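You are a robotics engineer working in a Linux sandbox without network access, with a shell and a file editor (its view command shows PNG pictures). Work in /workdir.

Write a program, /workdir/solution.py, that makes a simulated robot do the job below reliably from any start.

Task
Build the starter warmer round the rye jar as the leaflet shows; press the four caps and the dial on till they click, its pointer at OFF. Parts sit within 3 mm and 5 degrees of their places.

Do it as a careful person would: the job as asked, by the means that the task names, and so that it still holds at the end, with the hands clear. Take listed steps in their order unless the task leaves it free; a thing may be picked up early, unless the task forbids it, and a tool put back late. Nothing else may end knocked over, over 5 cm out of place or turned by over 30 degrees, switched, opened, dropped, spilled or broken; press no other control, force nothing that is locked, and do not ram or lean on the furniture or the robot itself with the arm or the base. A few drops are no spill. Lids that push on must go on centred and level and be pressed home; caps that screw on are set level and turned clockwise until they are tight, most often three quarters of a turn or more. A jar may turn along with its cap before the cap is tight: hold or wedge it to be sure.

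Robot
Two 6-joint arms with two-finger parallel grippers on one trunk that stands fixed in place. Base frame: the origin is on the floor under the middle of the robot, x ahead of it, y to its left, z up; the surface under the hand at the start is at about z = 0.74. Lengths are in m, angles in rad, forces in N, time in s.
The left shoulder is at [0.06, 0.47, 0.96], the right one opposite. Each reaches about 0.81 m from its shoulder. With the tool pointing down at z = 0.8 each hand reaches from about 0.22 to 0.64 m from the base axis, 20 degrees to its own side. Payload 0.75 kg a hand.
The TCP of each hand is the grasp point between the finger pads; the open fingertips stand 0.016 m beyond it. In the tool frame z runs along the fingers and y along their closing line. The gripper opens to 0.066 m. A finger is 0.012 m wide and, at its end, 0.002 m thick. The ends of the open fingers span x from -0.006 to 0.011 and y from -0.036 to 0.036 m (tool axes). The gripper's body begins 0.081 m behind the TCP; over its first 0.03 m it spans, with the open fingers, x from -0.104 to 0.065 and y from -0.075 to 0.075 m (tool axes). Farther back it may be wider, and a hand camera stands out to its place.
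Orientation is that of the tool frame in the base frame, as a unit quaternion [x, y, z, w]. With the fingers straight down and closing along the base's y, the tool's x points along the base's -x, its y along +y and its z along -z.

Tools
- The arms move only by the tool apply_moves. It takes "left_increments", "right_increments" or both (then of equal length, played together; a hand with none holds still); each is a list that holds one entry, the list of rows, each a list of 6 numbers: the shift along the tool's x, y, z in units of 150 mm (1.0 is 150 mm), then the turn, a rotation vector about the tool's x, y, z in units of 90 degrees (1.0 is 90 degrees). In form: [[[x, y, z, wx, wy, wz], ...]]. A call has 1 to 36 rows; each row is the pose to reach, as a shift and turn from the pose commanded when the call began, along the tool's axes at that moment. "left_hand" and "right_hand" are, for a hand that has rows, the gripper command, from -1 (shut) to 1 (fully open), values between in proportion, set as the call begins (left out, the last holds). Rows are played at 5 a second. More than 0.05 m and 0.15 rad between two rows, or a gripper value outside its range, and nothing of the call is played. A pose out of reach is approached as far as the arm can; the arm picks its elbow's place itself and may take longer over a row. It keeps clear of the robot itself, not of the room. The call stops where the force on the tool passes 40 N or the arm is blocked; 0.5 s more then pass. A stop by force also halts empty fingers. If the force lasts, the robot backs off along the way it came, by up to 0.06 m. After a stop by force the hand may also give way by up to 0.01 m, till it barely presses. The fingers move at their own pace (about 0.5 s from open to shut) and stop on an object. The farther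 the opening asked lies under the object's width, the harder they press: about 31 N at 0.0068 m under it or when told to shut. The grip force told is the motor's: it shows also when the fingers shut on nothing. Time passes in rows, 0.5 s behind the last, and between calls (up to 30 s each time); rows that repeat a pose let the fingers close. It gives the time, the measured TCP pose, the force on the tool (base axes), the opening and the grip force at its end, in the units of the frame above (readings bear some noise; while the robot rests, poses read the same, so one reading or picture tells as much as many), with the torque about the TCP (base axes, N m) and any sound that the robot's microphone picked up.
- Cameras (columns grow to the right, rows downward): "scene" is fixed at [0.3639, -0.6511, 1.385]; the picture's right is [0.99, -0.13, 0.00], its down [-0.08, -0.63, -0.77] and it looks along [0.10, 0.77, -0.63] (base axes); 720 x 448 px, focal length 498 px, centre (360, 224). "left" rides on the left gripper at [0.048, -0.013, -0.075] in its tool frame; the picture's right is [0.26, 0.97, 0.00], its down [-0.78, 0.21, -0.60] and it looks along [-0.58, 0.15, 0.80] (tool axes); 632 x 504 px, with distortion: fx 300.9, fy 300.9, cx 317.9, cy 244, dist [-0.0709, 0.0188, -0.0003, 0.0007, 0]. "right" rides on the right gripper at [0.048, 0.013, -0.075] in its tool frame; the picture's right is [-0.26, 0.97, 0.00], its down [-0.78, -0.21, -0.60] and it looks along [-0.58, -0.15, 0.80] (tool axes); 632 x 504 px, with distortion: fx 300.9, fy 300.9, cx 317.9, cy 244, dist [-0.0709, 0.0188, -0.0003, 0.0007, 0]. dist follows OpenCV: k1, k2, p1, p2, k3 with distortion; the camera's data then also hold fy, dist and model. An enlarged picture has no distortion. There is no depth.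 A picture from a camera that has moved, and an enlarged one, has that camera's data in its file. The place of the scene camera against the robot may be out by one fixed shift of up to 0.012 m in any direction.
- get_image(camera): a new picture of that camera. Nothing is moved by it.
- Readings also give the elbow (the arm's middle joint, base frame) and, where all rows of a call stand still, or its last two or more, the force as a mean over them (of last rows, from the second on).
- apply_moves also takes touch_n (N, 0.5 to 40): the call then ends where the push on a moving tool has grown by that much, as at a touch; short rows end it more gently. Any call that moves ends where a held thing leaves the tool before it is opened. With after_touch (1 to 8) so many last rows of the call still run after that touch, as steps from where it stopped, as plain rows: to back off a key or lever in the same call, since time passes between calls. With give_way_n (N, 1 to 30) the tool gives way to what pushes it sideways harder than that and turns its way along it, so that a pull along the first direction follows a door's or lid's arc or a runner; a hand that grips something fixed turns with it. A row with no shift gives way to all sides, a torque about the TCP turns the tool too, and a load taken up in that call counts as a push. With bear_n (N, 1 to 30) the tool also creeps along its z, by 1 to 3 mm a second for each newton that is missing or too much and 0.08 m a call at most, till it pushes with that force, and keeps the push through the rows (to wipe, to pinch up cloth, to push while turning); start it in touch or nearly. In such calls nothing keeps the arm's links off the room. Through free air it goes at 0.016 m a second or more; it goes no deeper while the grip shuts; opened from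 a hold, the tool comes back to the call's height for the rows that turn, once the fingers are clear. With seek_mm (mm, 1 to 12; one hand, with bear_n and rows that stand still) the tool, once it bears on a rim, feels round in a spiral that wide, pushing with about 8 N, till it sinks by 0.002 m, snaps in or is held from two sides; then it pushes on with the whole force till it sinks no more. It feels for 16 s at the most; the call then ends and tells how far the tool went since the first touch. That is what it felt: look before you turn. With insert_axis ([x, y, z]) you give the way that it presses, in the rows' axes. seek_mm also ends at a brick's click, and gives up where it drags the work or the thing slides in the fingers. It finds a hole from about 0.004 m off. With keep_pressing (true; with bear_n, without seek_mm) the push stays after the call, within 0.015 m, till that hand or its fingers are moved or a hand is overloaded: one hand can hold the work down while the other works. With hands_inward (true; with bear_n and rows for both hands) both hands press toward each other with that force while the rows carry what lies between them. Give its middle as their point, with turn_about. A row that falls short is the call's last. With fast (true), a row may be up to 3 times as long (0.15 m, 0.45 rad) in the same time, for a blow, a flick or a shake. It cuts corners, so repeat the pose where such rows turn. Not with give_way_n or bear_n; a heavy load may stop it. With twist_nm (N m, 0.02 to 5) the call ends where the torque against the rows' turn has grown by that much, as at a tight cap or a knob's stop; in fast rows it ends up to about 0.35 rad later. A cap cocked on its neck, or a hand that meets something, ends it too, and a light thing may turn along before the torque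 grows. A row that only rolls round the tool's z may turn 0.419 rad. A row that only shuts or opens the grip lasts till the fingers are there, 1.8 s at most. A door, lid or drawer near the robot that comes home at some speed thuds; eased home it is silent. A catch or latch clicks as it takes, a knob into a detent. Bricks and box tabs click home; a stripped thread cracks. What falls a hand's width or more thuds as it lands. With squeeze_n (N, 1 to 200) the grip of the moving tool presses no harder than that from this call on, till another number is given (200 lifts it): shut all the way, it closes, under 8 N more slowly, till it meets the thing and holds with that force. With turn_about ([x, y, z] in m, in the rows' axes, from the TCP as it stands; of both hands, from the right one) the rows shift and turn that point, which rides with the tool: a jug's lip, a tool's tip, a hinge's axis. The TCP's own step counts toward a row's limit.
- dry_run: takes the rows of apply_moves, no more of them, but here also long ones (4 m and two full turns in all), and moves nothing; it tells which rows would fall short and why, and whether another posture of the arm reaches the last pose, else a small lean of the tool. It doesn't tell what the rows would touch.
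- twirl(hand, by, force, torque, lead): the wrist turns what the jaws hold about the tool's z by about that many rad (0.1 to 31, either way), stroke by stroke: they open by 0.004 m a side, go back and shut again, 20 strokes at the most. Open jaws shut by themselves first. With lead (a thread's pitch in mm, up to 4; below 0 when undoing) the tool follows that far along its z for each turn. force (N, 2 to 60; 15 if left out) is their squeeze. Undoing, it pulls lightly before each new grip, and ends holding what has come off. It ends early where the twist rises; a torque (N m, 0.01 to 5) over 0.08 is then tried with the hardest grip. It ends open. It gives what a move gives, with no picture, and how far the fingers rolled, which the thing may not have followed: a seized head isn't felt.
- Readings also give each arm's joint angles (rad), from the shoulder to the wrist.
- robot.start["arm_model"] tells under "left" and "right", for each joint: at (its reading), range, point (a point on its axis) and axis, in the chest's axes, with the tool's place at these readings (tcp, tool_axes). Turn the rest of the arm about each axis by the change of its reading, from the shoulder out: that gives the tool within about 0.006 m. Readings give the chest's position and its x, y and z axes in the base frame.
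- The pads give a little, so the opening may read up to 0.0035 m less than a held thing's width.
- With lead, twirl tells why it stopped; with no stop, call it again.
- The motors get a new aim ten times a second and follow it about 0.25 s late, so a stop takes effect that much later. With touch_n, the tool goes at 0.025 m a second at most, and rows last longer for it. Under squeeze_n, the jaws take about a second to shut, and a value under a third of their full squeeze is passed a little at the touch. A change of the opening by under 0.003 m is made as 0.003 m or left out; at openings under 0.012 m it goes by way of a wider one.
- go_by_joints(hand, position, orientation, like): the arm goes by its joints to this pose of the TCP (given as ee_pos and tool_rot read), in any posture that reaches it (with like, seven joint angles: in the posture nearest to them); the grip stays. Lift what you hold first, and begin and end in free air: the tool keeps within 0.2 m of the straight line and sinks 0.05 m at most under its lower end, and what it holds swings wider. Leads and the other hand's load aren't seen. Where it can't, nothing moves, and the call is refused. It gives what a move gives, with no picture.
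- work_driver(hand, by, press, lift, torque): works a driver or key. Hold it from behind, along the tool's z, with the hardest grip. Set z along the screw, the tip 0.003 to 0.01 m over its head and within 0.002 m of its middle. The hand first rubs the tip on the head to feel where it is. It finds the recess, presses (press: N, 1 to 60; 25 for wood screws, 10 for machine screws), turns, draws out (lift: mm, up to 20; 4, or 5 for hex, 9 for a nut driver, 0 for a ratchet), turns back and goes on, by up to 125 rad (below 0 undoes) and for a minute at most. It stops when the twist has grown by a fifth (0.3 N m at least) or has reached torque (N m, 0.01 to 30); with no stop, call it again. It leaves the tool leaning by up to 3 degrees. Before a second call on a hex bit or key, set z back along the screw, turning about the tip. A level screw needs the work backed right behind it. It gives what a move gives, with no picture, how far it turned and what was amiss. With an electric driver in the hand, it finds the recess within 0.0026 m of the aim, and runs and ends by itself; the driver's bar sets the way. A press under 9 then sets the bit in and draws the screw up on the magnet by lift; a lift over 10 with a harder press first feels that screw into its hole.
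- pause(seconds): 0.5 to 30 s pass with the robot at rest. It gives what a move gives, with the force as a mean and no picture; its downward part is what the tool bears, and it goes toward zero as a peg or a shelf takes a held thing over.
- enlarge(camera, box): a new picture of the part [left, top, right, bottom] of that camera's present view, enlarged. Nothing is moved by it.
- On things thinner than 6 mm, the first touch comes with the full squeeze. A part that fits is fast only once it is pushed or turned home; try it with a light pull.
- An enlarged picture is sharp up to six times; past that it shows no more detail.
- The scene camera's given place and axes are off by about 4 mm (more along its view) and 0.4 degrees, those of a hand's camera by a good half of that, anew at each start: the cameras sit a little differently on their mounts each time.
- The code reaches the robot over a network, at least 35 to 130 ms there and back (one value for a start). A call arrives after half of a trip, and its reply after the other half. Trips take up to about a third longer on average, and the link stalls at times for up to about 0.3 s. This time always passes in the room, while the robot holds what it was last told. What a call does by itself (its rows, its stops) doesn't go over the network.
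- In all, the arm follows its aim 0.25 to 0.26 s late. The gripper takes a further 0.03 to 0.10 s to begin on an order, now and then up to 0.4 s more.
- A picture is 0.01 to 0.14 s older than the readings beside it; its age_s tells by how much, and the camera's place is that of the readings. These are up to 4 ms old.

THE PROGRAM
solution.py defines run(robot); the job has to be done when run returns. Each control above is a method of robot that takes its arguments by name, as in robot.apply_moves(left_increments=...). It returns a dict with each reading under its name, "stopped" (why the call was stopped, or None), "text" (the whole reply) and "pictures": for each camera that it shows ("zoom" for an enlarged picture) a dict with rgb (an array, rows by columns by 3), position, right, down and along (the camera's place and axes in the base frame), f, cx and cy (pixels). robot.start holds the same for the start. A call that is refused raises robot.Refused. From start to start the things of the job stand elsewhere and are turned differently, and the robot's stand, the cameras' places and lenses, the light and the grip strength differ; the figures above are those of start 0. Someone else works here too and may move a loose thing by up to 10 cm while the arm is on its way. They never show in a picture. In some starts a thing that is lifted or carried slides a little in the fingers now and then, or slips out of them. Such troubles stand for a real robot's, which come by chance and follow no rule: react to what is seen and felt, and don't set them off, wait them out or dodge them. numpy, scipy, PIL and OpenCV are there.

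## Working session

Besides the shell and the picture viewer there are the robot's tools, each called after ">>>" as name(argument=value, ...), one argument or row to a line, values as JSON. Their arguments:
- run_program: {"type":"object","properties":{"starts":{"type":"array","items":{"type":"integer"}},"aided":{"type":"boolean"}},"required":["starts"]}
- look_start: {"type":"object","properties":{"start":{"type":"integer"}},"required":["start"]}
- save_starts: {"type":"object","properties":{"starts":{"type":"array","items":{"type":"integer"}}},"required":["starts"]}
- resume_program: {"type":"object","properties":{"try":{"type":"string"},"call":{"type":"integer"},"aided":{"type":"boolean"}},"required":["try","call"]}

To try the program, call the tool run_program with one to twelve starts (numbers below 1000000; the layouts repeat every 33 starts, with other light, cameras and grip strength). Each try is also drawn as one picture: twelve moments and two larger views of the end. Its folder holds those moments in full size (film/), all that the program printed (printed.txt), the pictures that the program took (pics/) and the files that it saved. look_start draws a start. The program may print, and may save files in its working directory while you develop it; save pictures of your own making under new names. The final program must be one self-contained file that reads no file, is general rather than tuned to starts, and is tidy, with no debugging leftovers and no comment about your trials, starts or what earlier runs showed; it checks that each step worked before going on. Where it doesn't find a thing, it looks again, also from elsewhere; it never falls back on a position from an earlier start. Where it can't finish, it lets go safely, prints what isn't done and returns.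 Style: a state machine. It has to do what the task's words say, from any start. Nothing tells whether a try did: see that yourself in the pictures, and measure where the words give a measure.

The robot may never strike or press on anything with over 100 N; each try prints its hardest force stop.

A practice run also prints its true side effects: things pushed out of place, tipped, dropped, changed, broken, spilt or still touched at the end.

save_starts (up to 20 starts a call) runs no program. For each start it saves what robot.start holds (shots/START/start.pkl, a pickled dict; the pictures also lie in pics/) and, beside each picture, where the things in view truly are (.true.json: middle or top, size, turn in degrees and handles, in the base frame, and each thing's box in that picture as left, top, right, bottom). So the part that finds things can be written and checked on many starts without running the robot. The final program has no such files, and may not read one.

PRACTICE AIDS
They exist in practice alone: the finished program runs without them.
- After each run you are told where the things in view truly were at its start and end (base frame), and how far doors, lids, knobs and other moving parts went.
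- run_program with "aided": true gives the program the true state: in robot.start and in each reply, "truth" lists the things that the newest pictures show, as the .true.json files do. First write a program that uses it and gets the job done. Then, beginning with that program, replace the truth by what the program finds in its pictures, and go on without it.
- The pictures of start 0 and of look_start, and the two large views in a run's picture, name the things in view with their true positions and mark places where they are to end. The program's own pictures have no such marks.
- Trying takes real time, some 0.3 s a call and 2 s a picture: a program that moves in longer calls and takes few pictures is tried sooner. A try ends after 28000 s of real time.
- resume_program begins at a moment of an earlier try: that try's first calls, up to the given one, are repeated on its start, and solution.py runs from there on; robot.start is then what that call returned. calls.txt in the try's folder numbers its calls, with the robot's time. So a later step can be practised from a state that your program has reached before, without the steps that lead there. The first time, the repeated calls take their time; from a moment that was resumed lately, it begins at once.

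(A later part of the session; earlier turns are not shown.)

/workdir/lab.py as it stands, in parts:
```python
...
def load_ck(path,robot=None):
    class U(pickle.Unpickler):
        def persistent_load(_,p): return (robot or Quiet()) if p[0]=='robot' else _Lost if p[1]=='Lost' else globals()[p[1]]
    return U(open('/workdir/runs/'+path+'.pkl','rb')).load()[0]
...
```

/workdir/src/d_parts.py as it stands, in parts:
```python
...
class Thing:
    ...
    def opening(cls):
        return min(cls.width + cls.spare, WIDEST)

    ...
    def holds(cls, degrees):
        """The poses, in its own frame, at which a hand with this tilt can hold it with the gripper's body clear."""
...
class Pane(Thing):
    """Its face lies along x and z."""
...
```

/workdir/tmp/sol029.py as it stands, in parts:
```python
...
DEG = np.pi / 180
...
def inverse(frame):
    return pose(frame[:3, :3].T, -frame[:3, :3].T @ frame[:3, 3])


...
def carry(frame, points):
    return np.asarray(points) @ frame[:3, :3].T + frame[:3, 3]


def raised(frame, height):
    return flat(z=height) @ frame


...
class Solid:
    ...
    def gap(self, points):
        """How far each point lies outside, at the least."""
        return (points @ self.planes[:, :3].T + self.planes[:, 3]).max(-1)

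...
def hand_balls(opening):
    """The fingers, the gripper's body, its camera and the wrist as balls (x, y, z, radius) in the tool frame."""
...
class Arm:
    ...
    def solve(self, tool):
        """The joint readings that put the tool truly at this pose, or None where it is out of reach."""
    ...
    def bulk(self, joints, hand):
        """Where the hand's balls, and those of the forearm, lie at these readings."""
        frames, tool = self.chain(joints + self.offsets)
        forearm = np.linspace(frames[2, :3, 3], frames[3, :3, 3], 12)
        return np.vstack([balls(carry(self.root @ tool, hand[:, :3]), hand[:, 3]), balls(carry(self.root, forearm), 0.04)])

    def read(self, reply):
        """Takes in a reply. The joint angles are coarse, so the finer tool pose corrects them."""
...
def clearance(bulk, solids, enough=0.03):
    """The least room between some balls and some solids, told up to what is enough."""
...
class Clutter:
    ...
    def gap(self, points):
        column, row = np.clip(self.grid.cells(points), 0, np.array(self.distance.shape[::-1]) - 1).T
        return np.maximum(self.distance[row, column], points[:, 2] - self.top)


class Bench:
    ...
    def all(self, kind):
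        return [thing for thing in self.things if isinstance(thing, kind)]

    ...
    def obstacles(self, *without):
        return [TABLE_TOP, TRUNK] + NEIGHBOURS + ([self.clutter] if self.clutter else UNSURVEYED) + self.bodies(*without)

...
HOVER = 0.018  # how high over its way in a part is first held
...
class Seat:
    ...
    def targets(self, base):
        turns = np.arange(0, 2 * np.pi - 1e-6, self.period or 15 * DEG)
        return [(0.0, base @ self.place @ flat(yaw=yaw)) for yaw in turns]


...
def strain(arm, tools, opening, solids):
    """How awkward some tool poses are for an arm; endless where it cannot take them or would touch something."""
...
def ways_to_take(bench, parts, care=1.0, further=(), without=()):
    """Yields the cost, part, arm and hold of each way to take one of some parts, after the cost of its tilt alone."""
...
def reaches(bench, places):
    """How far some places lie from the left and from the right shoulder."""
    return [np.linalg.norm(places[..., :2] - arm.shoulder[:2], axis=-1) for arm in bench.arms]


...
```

```bash
cd /workdir; grep -n "^@\|^pick\|^drag\|^reseat\|^push\|Setback" runs/030_start14/trace.txt | cut -c1-120 | grep -v "choose$\|arrange$"; sed -n '/^@3[0-9][0-9] .*choose/,/^@4/p' runs/030_start14/trace.txt | head -50 | cut -c1-160
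```

```text
2:pick dial left tilt -5 cost 1.5 [0.316 0.135] -> [0.272 0.232] 15
9:pick cap right tilt -5 cost 0.5 [ 0.304 -0.054] -> [ 0.26  -0.164] -45
17:drag base right tilt -10 [0.473 0.012] -> [0.349 0.055] -67
34:drag base left tilt 10 [0.36  0.044] -> [0.312 0.045] -22
36:Setback: the base is not where it was.
37:@154 257s recover
39:drag base right tilt -0 [0.315 0.026] -> [0.307 0.045] -8
48:pick dial left tilt -20 cost 1.9 [0.271 0.233] -> [0.257 0.121] 112
64:pick heat plate left tilt -10 cost 0.5 [0.344 0.231] -> [0.311 0.038] 57
78:pick jar left tilt 40 cost 4.7 [0.602 0.003] -> [ 0.296 -0.084] -75
85:pick jar right tilt 5 cost 0.1 [ 0.296 -0.087] -> [0.311 0.038] -1
104:Setback: the jar does not sit right.
105:@359 527s recover
107:reseat jar left tilt -0 cost 0.0 [0.31  0.036] -> [0.311 0.038] -7
120:pick post left tilt 5 cost 0.2 [0.515 0.32 ] -> [ 0.37  -0.001] -78
136:pick post left tilt -0 cost 0.1 [0.465 0.32 ] -> [ 0.273 -0.022] 12
152:pick post left tilt -0 cost 0.0 [0.415 0.319] -> [0.349 0.097] -79
168:pick post left tilt -10 cost 0.5 [0.365 0.32 ] -> [0.252 0.076] 12
184:pick pane left tilt -5 cost 1.3 [0.432 0.187] -> [ 0.321 -0.011] -80
200:pick pane left tilt 5 cost 0.8 [0.478 0.188] -> [0.36  0.049] 10
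216:pick pane left tilt -5 cost 0.8 [0.523 0.19 ] -> [0.3   0.087] 100
232:Setback: the pane cannot be brought to its place.
233:@726 910s recover
235:Setback: the pane cannot be brought to its place.
236:@732 918s recover
238:Setback: the pane cannot be brought to its place.
239:@748 937s recover
@312 478s choose
pick jar right tilt 5 cost 0.1 [ 0.296 -0.087] -> [0.311 0.038] -1
   glide 2.8,-1.2,9/-0 3.0,-1.7,9/1 0.4,-0.1,5/-1 0.7,-0.3,3/-0 1.0,-1.0,3/-1 1.2,-1.1,3/-0 1.0,-1.2,2/2 0.9,-1.8,2/3 0.7,-2.1,2/3 0.5,-2.6,2/5 0.4,-2.6,2/5 0.4
   sight jar [-0.8  0.5 -0.6 -0.5  0.  -1.1] 0.91 49
   glide -0.1,0.4,13/3 -0.1,0.4,11/2 0.0,0.8,9/2 0.4,-0.0,9/0 0.4,-0.7,7/2 0.1,-1.0,4/1 0.1,-1.2,2/2 1.2,0.9,1/1 1.2,1.1,-1/2
   sight jar [-0.  -0.1 -0.6 -0.4  0.3 10. ] 0.86 48
   grip [-1.5 -0.6  1.1 -0.8 -7.2 12.2] 52.6
   hold [ 0.2 -0.1 -0.1  2.6 -7.  -3.9] 0.9 36
   base [ 0.4 -0.1 -0.2  0.   0.1 -0.6] 0.86 79 2
   hold [-0.  -0.   0.1  1.1 -1.4  1.8] 0.88 35
   base [-0.3 -0.1 -0.2 -0.1  0.3  0.2] 0.86 79 2
   glide 0.8,1.0,7/0 0.3,0.5,5/-0 -0.1,0.3,4/0 -0.2,0.8,2/-1 -1.8,-2.9,-0/0
   hold [ 0.  -0.1  0.1  1.3 -6.4  1.3] 0.82 33
   base [ 0.1  0.3 -0.3  0.1  0.5  0.6] 0.87 82 2
   glide -0.7,-1.8,-0/-4
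   hold [-0.  -0.   0.1  1.8 -2.5  1.2] 0.88 35
   base [-0.2 -0.1 -0.6  0.2  0.4 -0.9] 0.87 81 2
   glide 0.6,0.7,8/-0 0.8,1.2,6/-2 0.6,0.8,6/-0 -0.2,-0.6,2/-1 -0.4,-0.7,2/-0 -0.4,-0.9,2/-0 -0.5,-0.9,1/-2 -0.4,-0.6,2/-1 0.9,1.9,1/-0 -0.6,-0.9,0/-1
   base [-0.1 -0.1 -0.5 -0.4  0.8 -0.5] 0.84 102 2
   check [ 1.8  1.4 -0.6  1.2  0.   0. ] 0.83 45
Setback: the jar does not sit right.
@359 527s recover
@361 531s choose
reseat jar left tilt -0 cost 0.0 [0.31  0.036] -> [0.311 0.038] -7
   sight jar [-0.3  0.1  0.1  0.5 -0.1  3. ] 0.72 39
   glide -0.7,1.0,9/2 -0.7,1.1,7/2 -0.3,0.4,7/2 0.6,0.2,6/1 0.9,-0.0,4/3 0.6,0.3,2/2 0.2,-0.7,-0/2
   sight jar [ 0.2  0.1  0.3  0.8 -0.4  2.1] 0.77 43
   grip [-0.5 -0.2  0.3 -1.  -1.9  3.5] 52.6
   hold [ -0.1  -0.1  -0.5  -1.  -10.3  -0.1] 0.82 32
   base [-0.   0.1 -0.5  0.2 -0.3  0.2] 0.89 67 2
   hold [-0.   0.   0.1 -1.2 -5.7  0.7] 0.82 32
   base [ 0.4 -0.  -0.3  0.1 -0.4 -1.7] 0.84 61 2
   glide 3.0,-0.5,7/1 1.9,-0.1,5/0 -0.5,1.6,2/-1 -0.7,1.6,2/-1 -0.8,1.6,2/-1 -0.2,-0.2,2/-1 0.5,-1.2,1/0 0.4,-1.1,1/1 0.2,-0.5,-0/1
   base [ 0.1 -0.  -0.6  0.1 -0.2  1.9] 0.86 78 2
   check [ 0.3 -0.1 -0.2  0.5  0.   0. ] 0.74 40
@393 565s choose
pick post left tilt 5 cost 0.2 [0.515 0.32 ] -> [ 0.37  -0.001] -78
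   sight post rack [ 0.6  0.6  1.7 -1.1 -0.2 -5. ] 0.98 48
   sight post [ 0.   0.   0.9 -0.1  1.   0. ] 1.0 30
   glide -2.5,-0.7,11/2 -0.5,-0.4,10/1 -0.3,-0.6,8/1 -0.0,-0.4,7/2 0.2,-0.6,5/2 1.1,-0.0,3/3 0.9,0.6,1/2 0.4,0.6,-1/2
   sight post rack [-0.1  0.1  0.6 -0.3 -0.3  0.8] 1.0 41
   sight post [ 0.   0.1 -0.4  5.   2.1  6.5] 1.0 30
   grip [-0.5  0.6 -0.7  1.6 -9.3  1.2] 15.100000000000001
   hold [-0.9 -0.3 -0.2  2.1 -3.8  7.8] 0.88 100
   base [-0.1 -0.5 -0.3 -0.1  0.   0.5] 1.0 46 2
   hold [-0.1  0.   0.  -0.1 -0.3  2.9] 0.81 91
   base [-0.   0.   0.2 -0.  -0.  -0.8] 0.98 40 2
   glide 1.3,1.3,29/1 0.9,1.3,27/1 0.2,1.3,26/0 0.3,0.7,26/1 0.3,0.7,26/2 -0.6,0.2,25/1 -0.7,0.3,23/0 0.2,-1.1,22/2 -0.3,-1.1,21/4 -0.1,-0.2,18/2 0.2,-0.2,16/2 
   down -1.1 [ 1.7 -0.6  8.6]
   base [-0.1  0.  -0.2 -0.1  0.1  1. ] 0.98 54 2
```

```bash
cd /workdir && sed -n 1,15p src/f_plan.py; sed -n 64,310p src/f_plan.py
```

```text
# ---------------------------------------------------------------- planning

SOCKET_DEPTH = 0.0205
SHOULDERS = Post.shoulder - SOCKET_DEPTH  # how high the frame lies over the base
TOWER = slab(0.061, 0.061, 0, SHOULDERS + 0.02)
HOVER = 0.018  # how high over its way in a part is first held
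DRAG_STEP = 0.01
RUBBING = 0.08  # how far from its middle, on the whole, the base rubs on the table
WORTH_A_DRAG = 2.5  # the least gain in cost for which a thing is dragged
LEAST_BEND = 0.56  # the elbow's reading at the longest reach that leaves room to correct


@dataclass(eq=False)
    hold: np.ndarray  # the tool's pose in the handle's frame
    path: list  # the thing's poses on the way
    in_the_way: list  # the parts that have to be put aside first


def standing_off(kind, hold):
    """The hold drawn back along the fingers till their tips are well over the part."""
    return hold @ flat(z=(kind.height - kind.lowest + 0.016) / hold[2, 2])


def strain(arm, tools, opening, solids):
    """How awkward some tool poses are for an arm; endless where it cannot take them or would touch something."""
    postures = []
    for tool in tools:
        postures.append(arm.solve(tool))
        if postures[-1] is None or postures[-1][2] < LEAST_BEND or abs(postures[-1] - postures[-2:][0]).max() > 1:
            return np.inf
    postures = np.array(postures)
    bulk = np.vstack([arm.bulk(joints, hand_balls(opening)) for joints in postures])
    if clearance(bulk, solids) < 0.0005:
        return np.inf
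    tight = max(0.0, 1 - clearance(bulk + [0, 0, 0.007, 0], solids) / 0.008)
    stretched, straight = max(0.0, 1.0 - postures[:, 2].min()), max(0.0, 0.7 - postures[:, 4].min())
    near_end = max(0.0, abs(postures[:, 5]).max() - 2.6)
    return 4 * tight + 12 * stretched ** 2 + 20 * (straight ** 2 + near_end) + 0.05 * (postures[0, [3, 5]] ** 2).sum()


def ways_to_take(bench, parts, care=1.0, further=(), without=()):
    """Yields the cost, part, arm and hold of each way to take one of some parts, after the cost of its tilt alone."""
    kind, obstacles = type(parts[0]), [bench.obstacles(part, *without) + list(further) for part in parts]
    tilts = range(kind.tilts[0], kind.tilts[1] + 1, 5)
    for tilting, degrees in sorted((care * (degrees / 15) ** 2 + excess(-degrees, 20, 8), degrees) for degrees in tilts):
        for (part, solids), arm, hold in itertools.product(zip(parts, obstacles), bench.arms, kind.holds(degrees)):
            tools = part.frame @ hold, raised(part.frame @ hold, part.lift), part.frame @ standing_off(kind, hold)
            yield tilting, tilting + strain(arm, tools, kind.opening(), solids), part, arm, hold


def cost_to_take(bench, part, further=(), without=()):
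    """The least cost of taking a part, with some further solids in the way or without some things."""
    least = np.inf
    for tilting, taking, *_ in ways_to_take(bench, [part], 1.0, further, without):
        if tilting >= least:
            break
        least = min(least, taking)
    return least


def best_plan(bench, parts, targets, seat=None, limit=np.inf):
    """The easiest way for either arm to put one of some parts at one of some poses, or None.

    The targets are pairs of a cost and a pose, the cheapest first; they lie on the table unless a seat is given.
    """
    best, known, rise = None, {}, seat.rise if seat else 0.0
    solids = bench.obstacles(*parts[:1] * (len(parts) == 1))
    for tilting, taking, part, arm, hold in ways_to_take(bench, parts, 1.0 if seat else 0.4):
        if tilting + targets[0][0] >= limit:
            break
        for cost, target in targets:
            if taking + cost >= limit:
                break
            end = target @ hold
            key = arm.name, (end.round(4) + 0.0).tobytes()
            if key not in known:
                known[key] = strain(arm, [raised(end, up) for up in (rise + HOVER, rise / 2, 0)], part.opening(), solids)
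            if taking + cost + known[key] < limit:
                limit = taking + cost + known[key]
                best = Plan(limit, arm, part, hold, target)
    return best


class Floor:
    """How far each spot of the table lies from the clutter, and from each of some groups of solids."""

    def __init__(self, bench, groups):
        self.grid = grid = bench.clutter.grid
        free = [~np.any([grid.covered(solid) for solid in group], 0) for group in groups]
        self.maps = np.array([bench.clutter.distance + 0.005] + [
            (cv2.distanceTransform(cells.astype("u1"), cv2.DIST_L2, 5) - 0.5) * grid.cell for cells in free])

    def room(self, points):
        """The least distance of each set of points from the clutter and from each group."""
        column, row = np.moveaxis(np.clip(self.grid.cells(points), 0, np.array(self.maps.shape[:0:-1]) - 1), -1, 0)
        return self.maps[:, row, column].min(-1)


def reaches(bench, places):
    """How far some places lie from the left and from the right shoulder."""
    return [np.linalg.norm(places[..., :2] - arm.shoulder[:2], axis=-1) for arm in bench.arms]


def excess(length, easy, unit_of_cost):
    return (np.maximum(length - easy, 0) / unit_of_cost) ** 2


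def placed(poses, points):
    """Points of a thing, seen from above, at each of some rows of x, y and yaw."""
    spots = (poses[..., :1] + 1j * poses[..., 1:2]) + np.exp(1j * poses[..., 2:]) * (points[:, 0] + 1j * points[:, 1])
    return np.stack([spots.real, spots.imag], -1)


def awkwardness(bench, thing, poses, shielded, slack=1.0):
    """What it would cost to work with the base, or a rack, at some rows of x, y and yaw.

    The left hand has to reach over the base's far wall. A rack has to end near where it stood, but may
    stray for a while from parts that it shields from the hands.
    """
    if isinstance(thing, Base):
        left, right = reaches(bench, poses)
        far_wall = np.sort(reaches(bench, placed(poses, CORNERS))[0])[..., 2]
        return excess(left, 0.49, 0.018) + excess(far_wall, 0.535, 0.005) + 8 * np.log1p(excess(right, 0.57, 0.022) / 8)
    slots = placed(poses, carry(inverse(thing.frame), [rider.frame[:3, 3] for rider in thing.riders]))
    cost = excess(reaches(bench, slots)[0].max(-1), thing.easy_reach, 0.012)
    for part in shielded:
        wanted = max(0.19, min(apart(part.frame, rider.frame) for rider in thing.riders) + 0.02)
        cost = cost + 20 * (np.linalg.norm(slots - part.frame[:2, 3], axis=-1).min(-1) < wanted)
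    off = np.maximum(np.linalg.norm(poses[..., :2] - thing.home[:2, 3], axis=-1) / 0.04,
                     abs(wrap(poses[..., 2] - yaw_of(thing.home))) / (17 * DEG))
    return cost + (3 if shielded else 1000) * (off > slack)


def trails(thing, grip):
    """The rows of x, y and yaw that a thing goes through, step by step, when a point of it is led along various curves.

    The base is too heavy to be turned by the fingers, so it trails; a rack turns with the hand.
    """
    heading, bend = np.array(list(itertools.product(np.arange(0, 360, 10) * DEG, (-12, -6, 0, 6, 12)))).T
    lever = grip - complex(*thing.solids[0].corners.mean(0)[:2])
    yaw, rows = yaw_of(thing.frame) + 0 * bend, []
    point = complex(*thing.frame[:2, 3]) + grip * np.exp(1j * yaw)
    for step in range(28):
        way = DRAG_STEP * np.exp(1j * (heading + bend * DRAG_STEP * step))
        trailing = (way * np.conj(lever * np.exp(1j * yaw))).imag / (RUBBING ** 2 + abs(lever) ** 2)
        point, yaw = point + way, yaw + (trailing if isinstance(thing, Base) else bend * DRAG_STEP / 2)
        middle = point - grip * np.exp(1j * yaw)
        rows.append(np.c_[middle.real, middle.imag, yaw])
    return np.stack(rows, 1)


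def plan_drag(bench, thing, stuck=()):
    """A drag that brings the base, or a rack, within easier reach, or None. What is stuck cannot be put aside."""
    now = np.array([*thing.frame[:2, 3], yaw_of(thing.frame)])
    near = [part for part in bench.loose() if apart(part.frame, thing.frame) < 0.3 and part not in stuck]
    shielded = [part for part in near if thing is not bench.base and isinstance(part, (Dial, Plate, Jar))
                and cost_to_take(bench, part) == np.inf and cost_to_take(bench, part, without=[thing] + thing.riders) < np.inf]
    best, limit = None, awkwardness(bench, thing, now, shielded, 1.1) - WORTH_A_DRAG
    if limit < 0:
        return None
    others = [other for other in bench.things if other is not thing and not bench.carrier(other)]
    floor, solids = Floor(bench, [other.bodies() for other in others]), bench.obstacles(thing, *thing.riders)
    tolls = np.array([np.inf] + [1.0 if other in bench.loose() and other not in stuck else np.inf for other in others])
    low, high = thing.solids[0].corners.min(0), thing.solids[0].corners.max(0)
    rim = rectangle(low[0], high[0], low[1], high[1], 0, -0.004, 0.012)
    margins = np.minimum(0.012, floor.room(placed(now, rim)) - 0.003)[:, None, None]

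    @lru_cache(maxsize=None)
    def pulls(x, y):
        paths = trails(thing, complex(x, y))
        blocked = np.logical_or.accumulate(floor.room(placed(paths, rim)) < margins, -1)
        costs = awkwardness(bench, thing, paths, shielded) + np.where(blocked, tolls[:, None, None], 0).sum(0)
        return paths, blocked, costs + 6 * DRAG_STEP * np.arange(paths.shape[1])

    for tilting, taking, handle, arm, hold in ways_to_take(bench, [thing] if thing is bench.base else thing.riders, 0.2):
        if taking >= limit:
            continue
        inward = inverse(thing.frame) @ handle.frame @ hold
        paths, blocked, costs = pulls(*carry(inward, handle.pinch(hold))[:2].round(2))
        for curve in np.argsort(costs.min(1))[:12]:
            steps = costs[curve].argmin()
            if taking + costs[curve, steps] >= limit:
                break
            path = [flat(x, y, thing.floor, yaw) for x, y, yaw in paths[curve, steps::-2][::-1]]
            cost = taking + costs[curve, steps] + strain(arm, [step @ inward for step in [thing.frame] + path], handle.opening(), solids)
            if cost < limit:
                limit, best = cost, Drag(arm, thing, handle, hold, path, list(itertools.compress(others, blocked[1:, curve, steps])))
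    if best:
        moved = [solid.at(best.path[-1] @ inverse(thing.frame)) for each in [thing] + thing.riders for solid in each.bodies()]
        best.in_the_way += [part for part in near if part not in best.in_the_way and apart(part.frame, best.path[-1]) < 0.25
                            and cost_to_take(bench, part, moved) == np.inf and cost_to_take(bench, part) < np.inf]
    return best


def free_spots(bench, part, cost_at, count, keep_off=()):
    """Some good places on the table for a part, well apart; each is a list of pairs of cost and pose, variously turned."""
    floor = Floor(bench, [bench.bodies(part) + list(keep_off)])
    room = floor.maps.min(0) - part.skin()[:, 0].max()
    costs = cost_at(floor.grid.points(TABLE)) + excess(-room, -0.045, 0.02) + 1000 * (room < 0.012)
    spots = []
    for score, row, column in floor.grid.peaks(-costs, count, 0.03):
        turns = np.array([0, 1, -1, 2, -2, 3, -3, 4, -4, 5, -5, 6, -6, 8, -8, 10, -10, 12]) * 15 * DEG
        poses = [flat(floor.grid.xs[column], floor.grid.ys[row], TABLE, yaw_of(part.frame) + turn) for turn in turns]
        spots.append([(-score, spot) for spot in poses if score > -1000 and floor.room(carry(spot, part.skin())).min() > 0.008])
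    return [spot for spot in spots if spot]


def spots_for(bench, arm, part, count, keep_off=()):
    """Free places near a part that lie within an arm's easy reach."""
    def cost_at(places):
        reach = reaches(bench, places)[bench.arms.index(arm)]
        return excess(reach, 0.53, 0.04) + excess(-reach, -0.33, 0.02) + 4 * np.linalg.norm(places - part.frame[:3, 3], axis=-1)

    return free_spots(bench, part, cost_at, count, keep_off)


def plan_aside(bench, part, keep_off, base):
    """A way to put a part off some solids and, if there is room, well away from where the base is to stand; or None."""
    for reach in (0.15, 0.12, 0.07):
        solids = keep_off + [drum(reach, 0, MM).at(base)]
        targets = [target for arm in bench.arms for spot in spots_for(bench, arm, part, 8, solids) for target in spot]
        plan = targets and best_plan(bench, [part], sorted(targets, key=lambda target: target[0]))
        if plan:
            return plan


def shut_in(bench, part):
    """Whether a part that is wanted late would be hard to get at once the walls stand."""
    return cost_to_take(bench, part, [TOWER.at(bench.base.frame)]) > cost_to_take(bench, part) + 4


def plan_access(bench, parts):
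    """A way to put aside a loose part that keeps the hands from one of some parts, or None."""
    for part, other in itertools.product(parts, bench.loose()):
        if other is not part and apart(part.frame, other.frame) < 0.2 and cost_to_take(bench, part, without=[other]) < np.inf:
            plan = plan_aside(bench, other, [drum(0.15, 0, MM).at(part.frame)], bench.base.frame)
            if plan and cost_to_take(bench, part) == np.inf:
                return plan


def plan_relay(bench, parts, seat, limit):
    """A way to stand a part on the table where it is easier to take to its seat, with either arm; or None."""
    part, best = min(parts, key=lambda part: abs(part.frame[1, 3])), None
    start, nearer = part.frame, bench.arms[np.argmin(reaches(bench, part.frame[:, 3]))]
    shared = free_spots(bench, part, lambda places: excess(np.maximum(*reaches(bench, places)), 0.55, 0.03), 7)
    for spot in shared + spots_for(bench, nearer, part, 4):
        first = best_plan(bench, [part], [(0.0, target) for _, target in spot], limit=limit)
        if first:
            part.frame = first.target
            second = best_plan(bench, [part], seat.targets(bench.base.frame), seat, limit - first.cost)
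            part.frame = start
            if second:
                best, limit = first, first.cost + second.cost - 0.5
    return best
```

```bash
cd /workdir && cat lab.py | head -80; cat exp/t_arr.py
```

```text
"""offline helpers: exec(open('/workdir/lab.py').read())"""
import glob as _g, pickle, sys, json, time
for _f in sorted(_g.glob('/workdir/src/*.py')): exec(compile(open(_f).read(),_f,'exec'))
from PIL import Image, ImageDraw
np.set_printoptions(precision=3,suppress=True,linewidth=200)
def overlay(view,items,k=1,im=None):
    im=cv2.resize(view.rgb,None,fx=k,fy=k,interpolation=cv2.INTER_CUBIC) if im is None else im
    for pts,col in items:
        for u in view.pixels(np.asarray(pts).reshape(-1,3)):
            if np.all(abs(u)<5e3): cv2.circle(im,tuple(int(a) for a in np.round(((u+.5)*k-.5)*16)),16,col,-1,cv2.LINE_AA,4)
    return im
def wire(solid,n=12):
    h=ConvexHull(solid.corners);P=[]
    for i,s in enumerate(h.simplices):
        for j,nb in enumerate(h.neighbors[i]):
            if nb>i and abs(h.equations[i,:3]@h.equations[nb,:3])<.9999:
                a,b=solid.corners[np.delete(s,j)];P.append(a+np.linspace(0,1,n)[:,None]*(b-a))
    return np.vstack(P)
def tile(ims,out='/workdir/tmp/a.png',cols=3,labels=None):
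    h=max(i.shape[0] for i in ims);w=max(i.shape[1] for i in ims);M=np.zeros((h*((len(ims)+cols-1)//cols),w*cols,3),'u1')
    for k,i in enumerate(ims):
        i=np.ascontiguousarray(i if i.ndim==3 else np.dstack([i]*3)).clip(0,255).astype('u1')
        if labels: cv2.putText(i,str(labels[k]),(3,14),0,.45,(255,255,0),1,cv2.LINE_AA)
        M[k//cols*h:k//cols*h+i.shape[0],k%cols*w:k%cols*w+i.shape[1]]=i
    Image.fromarray(M).save(out)
class Replay:
    """plays back a logged run"""
    class Refused(Exception): pass
    def __init__(s,run):
        s.dir=f'/workdir/runs/{run}';s.log=pickle.load(open(s.dir+'/log.pkl','rb'));s.i=0
        files=sorted((f for f in _g.glob(s.dir+'/pics/*.png') if '/000_' not in f),key=lambda f:int(f.split('/')[-1].split('_')[0]))
        s.files={}
        idx=[i for i,l in enumerate(s.log) if i and l[2].get('pictures')]
        for i,f in zip(idx[::-1],files[::-1]): s.files[i]=f
        s.start=s.reply(0);s.truth=s.start.get('truth')
    def reply(s,i):
        r=dict(s.log[i][2])
        if 'refused' in r: raise s.Refused(r['refused'])
        r['pictures']={c:dict(p,rgb=np.array(Image.open(s.files[i] if i else f'{s.dir}/pics/000_{c}.png').convert('RGB'))) for c,p in r['pictures'].items() if i or _g.glob(f'{s.dir}/pics/000_{c}.png')}
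        return r
    def __getattr__(s,name):
        if name.startswith('_'): raise AttributeError(name)
        def call(**k):
            s.i+=1
            if s.i>=len(s.log) or s.log[s.i][0]!=name: raise EOFError(f'replay ends at {s.i}: {name}')
            return s.reply(s.i)
        return call
def truth(start):
    seen={}
    for c in('scene','left','right'):
        for t in json.load(open(f'/workdir/shots/{start}/pics/000_{c}.true.json'))['things']: seen[(t['name'],tuple(t['centre']))]=t
    return list(seen.values())
class Shot:
    def __init__(s,n): s.start=pickle.load(open(f'/workdir/shots/{n}/start.pkl','rb'))
def load_cal(run):
    r=Replay(run);c=pickle.load(open(r.dir+'/cal.pkl','rb'));b=Bench(r);b.base=Base(c['base'])
    if 'errors' not in c:
        b.sightings=[(b.left if s[0]=='left' else b.right,)+s[1:] for s in c['sight']];b.base[2,3]=BASE_TOP
        for a in b.arms:a.correct(np.r_[c['cal'][a.name][0],np.zeros(11)])
        b.calibrate();m=b.calibrate();print(run,np.sqrt((m**2).mean(1)).round(1),carry(b.base,[0,-.0285,0])-[t for t in c['truth'] if t['name']=='warmer base'][0]['centre'])
        c['errors']=[a.errors for a in b.arms];c['base']=b.base;pickle.dump(c,open(r.dir+'/cal.pkl','wb'))
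    for a,e in zip(b.arms,c['errors']):a.correct(e)
    return r,b,c
def views_of(r,b):
    """all hand views of a replay with their log index"""
    out=[]
    for i,l in enumerate(r.log):
        if 'left_ee_pos' in l[2]:
            for a in b.arms:a.read(l[2])
        elif l[0] in('get_image','enlarge') and l[1]['camera']!='scene':
            a=b.left if l[1]['camera']=='left' else b.right
            v=View(list(r.reply(i)['pictures'].values())[0],a);v.index=i;v.zoom=l[0]=='enlarge';out.append(v)
    return out
STARTS=(0,1,2,4,5,7,9,13,15,16,18,19)
def rectify(v,F,half,size=440,step=5,gamma=1,label=''):
    res=2*half/size;s=(np.arange(size)-size/2+.5)*res;X,Y=np.meshgrid(s,-s)
    im=sample(v.rgb,v.pixels(carry(F,np.stack([X,Y,0*X],-1))));im=(255*(im/255)**gamma).astype('u1');o=im.copy()
    for m in range(-int(half*1e3/step)*step,int(half*1e3)+1,step):
        u=int(round(size/2+m*1e-3/res-.5));cv2.line(o,(u,0),(u,size),(255,0,0));cv2.line(o,(0,size-1-u),(size,size-1-u),(255,0,0))
        cv2.putText(im,str(m),(u-6,size-3),0,.35,(0,0,255));cv2.putText(im,str(m),(0,size-u+3),0,.35,(0,0,255))
"""offline planner: python3 exp/t_arr.py [starts or run/ck]"""
exec(open('/workdir/exp/t_lay.py').read().split("if __name__")[0])
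items=list(BS.items()) if isinstance(BS,dict) else list(zip(STARTS,BS))
items=[(str(n),b) for n,b in items if len(sys.argv)<2 or str(n) in sys.argv[1:]]
for n,b in items:
    for t in b.things: t.riders=[];t.home=t.frame
    b.all(PostRack)[0].riders=b.all(Post);b.all(PaneRack)[0].riders=b.all(Pane);b.stands=[b.base.frame]
items+=[(a,load_ck(a)[0].bench) for a in sys.argv[1:] if '/' in a]
class Dry(Job):
    def __init__(s,b):
        Bench_=globals()['Bench'];globals()['Bench']=lambda r:b
        Job.__init__(s,s);globals()['Bench']=Bench_;s.out=[];b.calibrate=lambda n:b.stands.append(b.base.frame);s.pic=None
    class Refused(Exception):pass
    def state(s,*a):pass
    def drag(s):
        d=s.plan;s.drags+=1;t=d.thing
        s.out.append('[%s %s t%.0f %.0fmm %.0fdeg]'%(t.name,d.arm.name[0],np.arcsin(-d.hold[2,0])/DEG,apart(d.path[-1],t.frame)*1e3,wrap(yaw_of(d.path[-1])-yaw_of(t.frame))/DEG));t.move(d.path[-1]);return s.arrange
    def pick(s):
        p,b=s.plan,s.bench
        if s.seat and s.pic is None:s.pic=plan_view(b,s.old)
        s.out.append(('%s:%s%.0f' if s.seat else '(%s %s%.0f)')%(type(p.part).__name__[:3],p.arm.name[0],p.cost))
        b.lifted(p.part);p.part.frame=p.target
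        if s.seat: s.seat.part,s.seat.done=p.part,True;b.base.riders.append(p.part)
        else: s.asides=getattr(s,'asides',0)+1
        return s.choose if b.base.riders else s.arrange
    def recover(s):return None
    def finish(s):return None
ims=[];lab=[]
for n,b in items:
    j=Dry(b);j.old=b.base.bodies();t0=time.time();j.run(j.arrange)
    print(n,' '.join(j.out),np.round(reaches(b,b.base.frame[:,3]),3),[round(apart(r.frame,r.home)*1e3) for r in b.all((PostRack,PaneRack))],'%.0fs'%(time.time()-t0),flush=True)
    ims.append(j.pic if j.pic is not None else plan_view(b,j.old));lab.append(n)
tile(ims,cols=3,labels=lab)
```

```bash
cd /workdir && ls runs/030_start14/*.pkl | tr '\n' ' '; cat > exp/t_why.py <<'EOF'
exec(open('/workdir/lab.py').read())
job=load_ck(sys.argv[1])[0];b=job.bench
step=next(s for s in job.steps if not all(x.done for x in s))
for seat in [s for s in step if not s.done]:
    parts=[p for p in b.all(seat.kind) if p not in b.base.riders]
    print('seat',(b.base.frame@seat.place)[:3,3],'reach',reaches(b,(b.base.frame@seat.place)[:,3]),'parts',[(p.frame[:2,3],reaches(b,p.frame[:,3])) for p in parts])
    for tilting,taking,part,arm,hold in ways_to_take(b,parts):
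        if taking<np.inf:
            o=[]
            for _,t in seat.targets(b.base.frame):
                end=t@hold;tools=[raised(end,u) for u in (seat.rise+HOVER,seat.rise/2,0)];js=[arm.solve(x) for x in tools]
                if any(j is None for j in js): o.append('unreach');continue
                js=np.array(js);bulk=np.vstack([arm.bulk(j,hand_balls(part.opening())) for j in js])
                o.append('bend %.2f wr %.2f roll %.2f clr %.1f cost %.1f'%(js[:,2].min(),js[:,4].min(),abs(js[:,5]).max(),clearance(bulk,b.obstacles(part))*1e3,strain(arm,tools,part.opening(),b.obstacles(part))))
            print(arm.name,'tilt %.0f take %.1f'%(np.arcsin(-hold[2,0])/DEG,taking),o)
EOF
grep -n "def load_ck" -A8 lab.py; python3 exp/t_why.py 030_start14/$(ls runs/030_start14 | grep ck_72 | head -1)
```

```text
runs/030_start14/ck_111.pkl runs/030_start14/ck_151.pkl runs/030_start14/ck_154.pkl runs/030_start14/ck_162.pkl runs/030_start14/ck_186.pkl runs/030_start14/ck_204.pkl runs/030_start14/ck_241.pkl runs/030_start14/ck_274.pkl runs/030_start14/ck_312.pkl runs/030_start14/ck_359.pkl runs/030_start14/ck_361.pkl runs/030_start14/ck_393.pkl runs/030_start14/ck_433.pkl runs/030_start14/ck_474.pkl runs/030_start14/ck_514.pkl runs/030_start14/ck_553.pkl runs/030_start14/ck_56.pkl runs/030_start14/ck_612.pkl runs/030_start14/ck_668.pkl runs/030_start14/ck_726.pkl runs/030_start14/ck_732.pkl runs/030_start14/ck_748.pkl runs/030_start14/ck_85.pkl runs/030_start14/log.pkl 89:def load_ck(path,robot=None):
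90-    class U(pickle.Unpickler):
91-        def persistent_load(_,p): return (robot or Quiet()) if p[0]=='robot' else _Lost if p[1]=='Lost' else globals()[p[1]]
92-    return U(open('/workdir/runs/'+path+'.pkl','rb')).load()[0]
93-def view_at(run,b,i):
94-    """the view taken at call i of a run, with the bench's calibration"""
95-    r=Replay(run) if isinstance(run,str) else run
96-    k=max(j for j in range(i) if 'left_ee_pos' in r.log[j][2])
97-    for a in b.arms:a.read(r.log[k][2])Traceback (most recent call last):
  File "/workdir/exp/t_why.py", line 2, in <module>
    job=load_ck(sys.argv[1])[0];b=job.bench
        ~~~~~~~^^^^^^^^^^^^^
  File "<string>", line 92, in load_ck
FileNotFoundError: [Errno 2] No such file or directory: '/workdir/runs/030_start14/ck_726.pkl.pkl'
```

```bash
cd /workdir && python3 exp/t_why.py 030_start14/ck_726
```

```text
seat [0.262 0.027 0.773] reach [np.float64(0.4867490057890886), np.float64(0.536518793143887)] parts [(array([0.568, 0.192]), [np.float64(0.5793510836025288), np.float64(0.8341628227720127)])]
left tilt -0 take 1.6 ['bend 1.24 wr 1.12 roll 2.89 clr -11.8 cost inf', 'bend 1.20 wr 1.14 roll 0.25 clr -10.3 cost inf']
left tilt -0 take 1.9 ['bend 1.20 wr 1.14 roll 0.25 clr -10.3 cost inf', 'bend 1.24 wr 1.12 roll 2.89 clr -11.8 cost inf']
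left tilt -5 take 0.8 ['bend 1.34 wr 0.99 roll 2.87 clr -13.4 cost inf', 'bend 1.08 wr 1.27 roll 0.24 clr -8.6 cost inf']
left tilt 5 take 0.9 ['bend 1.30 wr 1.01 roll 0.27 clr -11.9 cost inf', 'unreach']
left tilt -10 take 0.7 ['bend 1.44 wr 0.87 roll 2.86 clr -14.9 cost inf', 'bend 0.96 wr 1.40 roll 0.24 clr -6.9 cost inf']
left tilt 10 take 0.7 ['bend 1.40 wr 0.88 roll 0.30 clr -13.5 cost inf', 'unreach']
left tilt -15 take 1.2 ['bend 1.53 wr 0.74 roll 2.84 clr -16.4 cost inf', 'bend 0.82 wr 1.53 roll 0.24 clr -5.1 cost inf']
left tilt 15 take 1.1 ['bend 1.49 wr 0.76 roll 0.33 clr -14.9 cost inf', 'unreach']
left tilt -20 take 2.0 ['bend 1.62 wr 0.61 roll 2.81 clr -17.7 cost inf', 'bend 0.66 wr 1.66 roll 0.25 clr -3.4 cost inf']
left tilt -25 take 3.3 ['bend 1.70 wr 0.49 roll 2.76 clr -18.9 cost inf', 'unreach']
```

```bash
cd /workdir; sed -n '/def hand_balls/,/^def [a-z]*(/p' src/*.py | head -40; cat > tmp/t1.py <<'EOF'
exec(open('/workdir/lab.py').read())
job=load_ck('030_start14/ck_726')[0];b=job.bench
seat=[s for s in job.steps[4] if not s.done][0];part=[p for p in b.all(Pane) if p not in b.base.riders][0]
arm=b.left
for hold in Pane.holds(0):
  for _,t in seat.targets(b.base.frame):
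    j=arm.solve(t@hold);bulk=arm.bulk(j,hand_balls(part.opening()))
    for i,s in enumerate(b.obstacles(part)):
        g=s.gap(bulk[:,:3])-bulk[:,3]
        if g.min()<.003: print(i,g.min(),bulk[g.argmin()],carry(inverse(t@hold),bulk[g.argmin(),:3]))
    print()
EOF
python3 tmp/t1.py
```

```text
def hand_balls(opening):
    """The fingers, the gripper's body, its camera and the wrist as balls (x, y, z, radius) in the tool frame."""
    fingers = []
    for sign in (-1, 1):
        rings = finger(sign, opening).reshape(-1, 4, 3)
        rings = np.concatenate([rings, (rings[:, :2] + rings[:, 2:]) / 2], 1)
        fingers += [near + share * (far - near) for near, far in zip(rings, rings[1:]) for share in np.arange(5) / 5]
    body = [(x, y, -0.089) for x in np.linspace(-0.04, 0.04, 7) for y in np.linspace(-0.069, 0.069, 11)]
    bracket = [(x, y, -0.095) for x in np.linspace(-0.098, -0.055, 4) for y in np.linspace(-0.026, 0.026, 5)]
    camera = [(x, y, z) for x, z in ((0.042, -0.074), (0.059, -0.084), (0.059, -0.1), (0.059, -0.116))
              for y in np.linspace(-0.026, 0.026, 5)]
    wrist = [(x, y, z) for z in np.linspace(-0.125, -0.225, 6) for x in (-0.025, 0.025) for y in (-0.025, 0.025)]
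    return np.vstack([balls(np.vstack(fingers), 0), balls(body + bracket + camera, 0.011), balls(wrist, 0.025)])


def balls(centres, radius):
1 -0.011782364372904686 [0.185 0.055 0.94  0.011] [-0.04   0.069 -0.089]

1 -0.010296736528323625 [0.187 0.048 0.94  0.011] [ 0.04  -0.069 -0.089]

1 -0.010296736528323625 [0.187 0.048 0.94  0.011] [ 0.04  -0.069 -0.089]

1 -0.011782364372904686 [0.185 0.055 0.94  0.011] [-0.04   0.069 -0.089]
```

View /workdir/runs/030_start14/film.png

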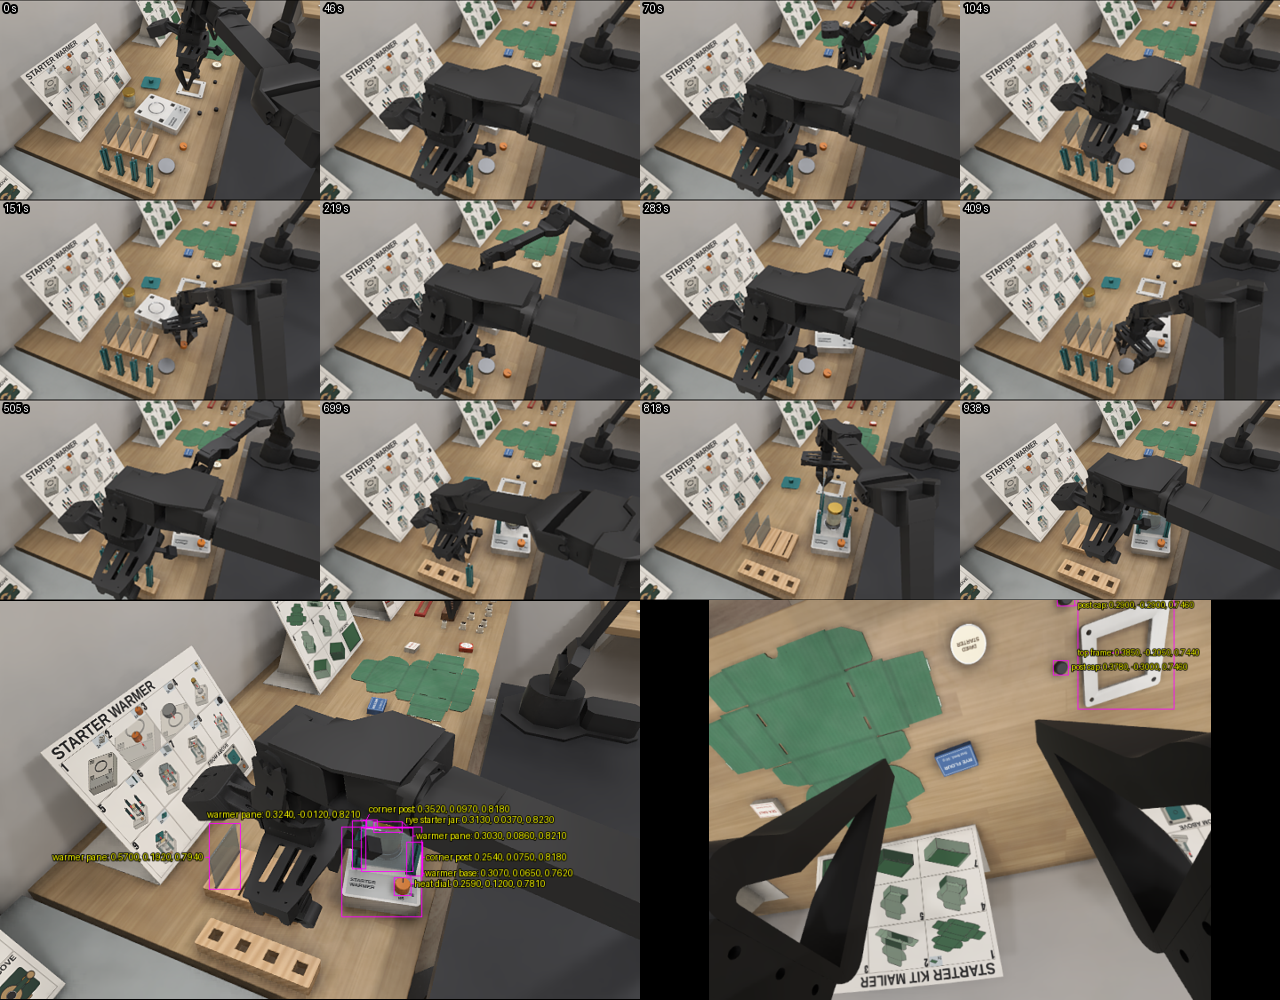

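```bash
cd /workdir && for r in runs/02[7-9]_* runs/030_*; do grep -B3 -A7 "^Setback" $r/trace.txt 2>/dev/null | grep -v "glide\|^@" | grep -A4 -B2 "not where it was\|not between\|not in sight" | cut -c1-125 | sed "s/^/${r:5} /" | sed 's/start//' ; done | grep -v "^[0-9_]* --" | head -120
```

```text
029_5    sight post rack [  1.    0.7  -1.3  -0.6   0.1 -14.1] 0.84 52
029_5    sight post [-0.  -0.  -1.4  2.4 -2.5 -0.3] 1.0 8
029_5 Setback: the post is not where it was.
029_5 pick post left tilt -10 cost 1.1 [0.509 0.304] -> [0.442 0.022] 84
029_5    sight post rack [ 2.2  0.8 -1.  -0.1 -0.1  7.9] 0.86 49
029_5    sight post [ 0.  -0.  -1.   2.5  1.1 -0.6] 1.0 8
029_5 Setback: the post is not where it was.
029_5 pick post left tilt -10 cost 1.1 [0.509 0.304] -> [0.442 0.022] 84
029_5    sight post rack [ 1.6  0.9 -1.5 -0.7  0.1 -1.6] 0.83 52
029_5    sight post [-0.  -0.  -1.6  2.6 -2.5 -0.3] 1.0 8
029_5 Setback: the post is not where it was.
029_5 pick post left tilt -10 cost 1.1 [0.509 0.305] -> [0.442 0.022] 84
029_5    sight post rack [ 1.3  0.9 -1.1 -0.5 -0.4  8.5] 0.9 60
029_5    sight post [ 0.  -0.  -1.1  3.   1.7 -0.8] 1.0 8
029_5 Setback: the post is not where it was.
029_5 pick post left tilt -10 cost 1.1 [0.509 0.305] -> [0.442 0.022] 84
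029_5    sight post rack [ 1.4  1.  -1.2 -0.5 -0.4  9.1] 0.91 60
029_5    sight post [ 0.1 -0.4 -1.6  1.3  2.8 -3.7] 0.59 40
029_5    sight post rack [ -0.9  -0.   -0.8  -0.4  -0.1 -11.4] 0.86 37
029_5    sight post rack [ 0.5 -0.3  2.4 -1.8  0.3  3.5] 0.98 42
029_5    sight post [ 0.   0.   2.6 -2.  -0.  -0.2] 1.0 8
029_5 Setback: the post is not where it was.
029_7 drag base right tilt 35 [0.481 0.057] -> [0.404 0.096] -16
029_7    sight base [ 5.7  2.   0.5  0.2 -0.1  5.9] 0.4 17
029_7 Setback: the base is not where it was.
029_7 pick top frame right tilt -0 cost 0.6 [ 0.447 -0.113] -> [ 0.532 -0.224] 15
029_7    sight top frame [ 0.  -0.5 -0.9 -0.7 -2.7 -3.1] 0.92 87
029_7    sight top frame [-0.  -0.1 -1.   1.  -3.9  1.3] 0.91 71
029_7    grip [-1.2  0.2  1.  -4.   1.3 -1.6] 21.1
029_8 pick lid right tilt -0 cost 0.3 [ 0.418 -0.08 ] -> [ 0.476 -0.14 ] -15
029_8    sight lid [  6.3  -1.5   0.1   0.    0.  -17.7] 0.19 15
029_8 Setback: the lid is not where it was.
029_8 pick heat plate left tilt -5 cost 2.5 [0.273 0.219] -> [0.292 0.256] -30
029_8    sight heat plate [-0.1  0.7 -0.6 -0.   0.3  0. ] 1.0 72
029_8    sight heat plate [-0.1  0.2 -0.7 -0.6  0.9 -0. ] 0.92 66
029_8    grip [-1.2 -0.5  0.5  0.7 -2.7 -0.7] 56.4
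030_13 Setback: the base is not in sight.
030_13 pick top frame left tilt -5 cost 5.3 [0.409 0.044] -> [0.364 0.416] 45
030_13    sight top frame [ 0.5  0.3 -0.7 -3.5 -2.5 -1.1] 0.91 129
030_13    sight top frame [ 0.2 -0.2 -1.2 -4.7 -0.1 -0.7] 0.81 91
030_13    grip [-0.3 -0.3  0.1  1.2  0.5 -3. ] 21.1
030_14 drag base left tilt 10 [0.36  0.044] -> [0.312 0.045] -22
030_14    sight base [-5.5  1.6  0.4  0.2 -0.4 63.2] 0.13 5
030_14 Setback: the base is not where it was.
030_14 drag base right tilt -0 [0.315 0.026] -> [0.307 0.045] -8
030_14    sight base [ 0.2 -0.3 -0.6  0.5  0.3 -0.9] 0.9 38
030_14    sight base [ 0.1  0.1 -0.6 -0.3  0.2 -0.1] 1.0 27
030_14    grip [ 0.3 -0.1  0.1 -1.6 -0.7 -0.5] 9.700000000000001
030_15 pick heat plate left tilt -10 cost 0.9 [0.329 0.349] -> [0.34  0.051] 63
030_15    sight heat plate [-0.3 -2.1  0.   0.   0.   0. ] 0.0 0
030_15 Setback: the heat plate is not where it was.
030_15 pick heat plate left tilt -15 cost 2.5 [0.318 0.416] -> [0.34  0.051] 93
030_15    sight heat plate [ 2.8  0.  -0.1  0.2 -0.2 -0. ] 1.0 72
030_15    sight heat plate [-0.   0.3 -0.5  0.3 -0.2 -0. ] 1.0 72
030_15    grip [  0.2  -0.3   1.   12.6   5.3 -12.2] 56.300000000000004
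030_16    sight base [ 0.1 -1.2 -0.   0.   0.   0. ] 0.55 12
030_16    grip [  0.   -0.9  -0.1  -6.4 -13.2   2.5] 0.0
030_16 Setback: the base is not between the fingers.
030_16 drag base left tilt 5 [0.362 0.115] -> [0.325 0.053] -44
030_16    sight base [-0.9 -1.1 -0.3 -0.3  1.1 -5.8] 0.97 31
030_16    sight base [ 0.4 -0.4 -0.5 -0.1 -0.4  5.2] 1.0 20
030_16    grip [ -0.1  -0.1  -0.5  -2.5 -11.5   3.9] 9.6
```

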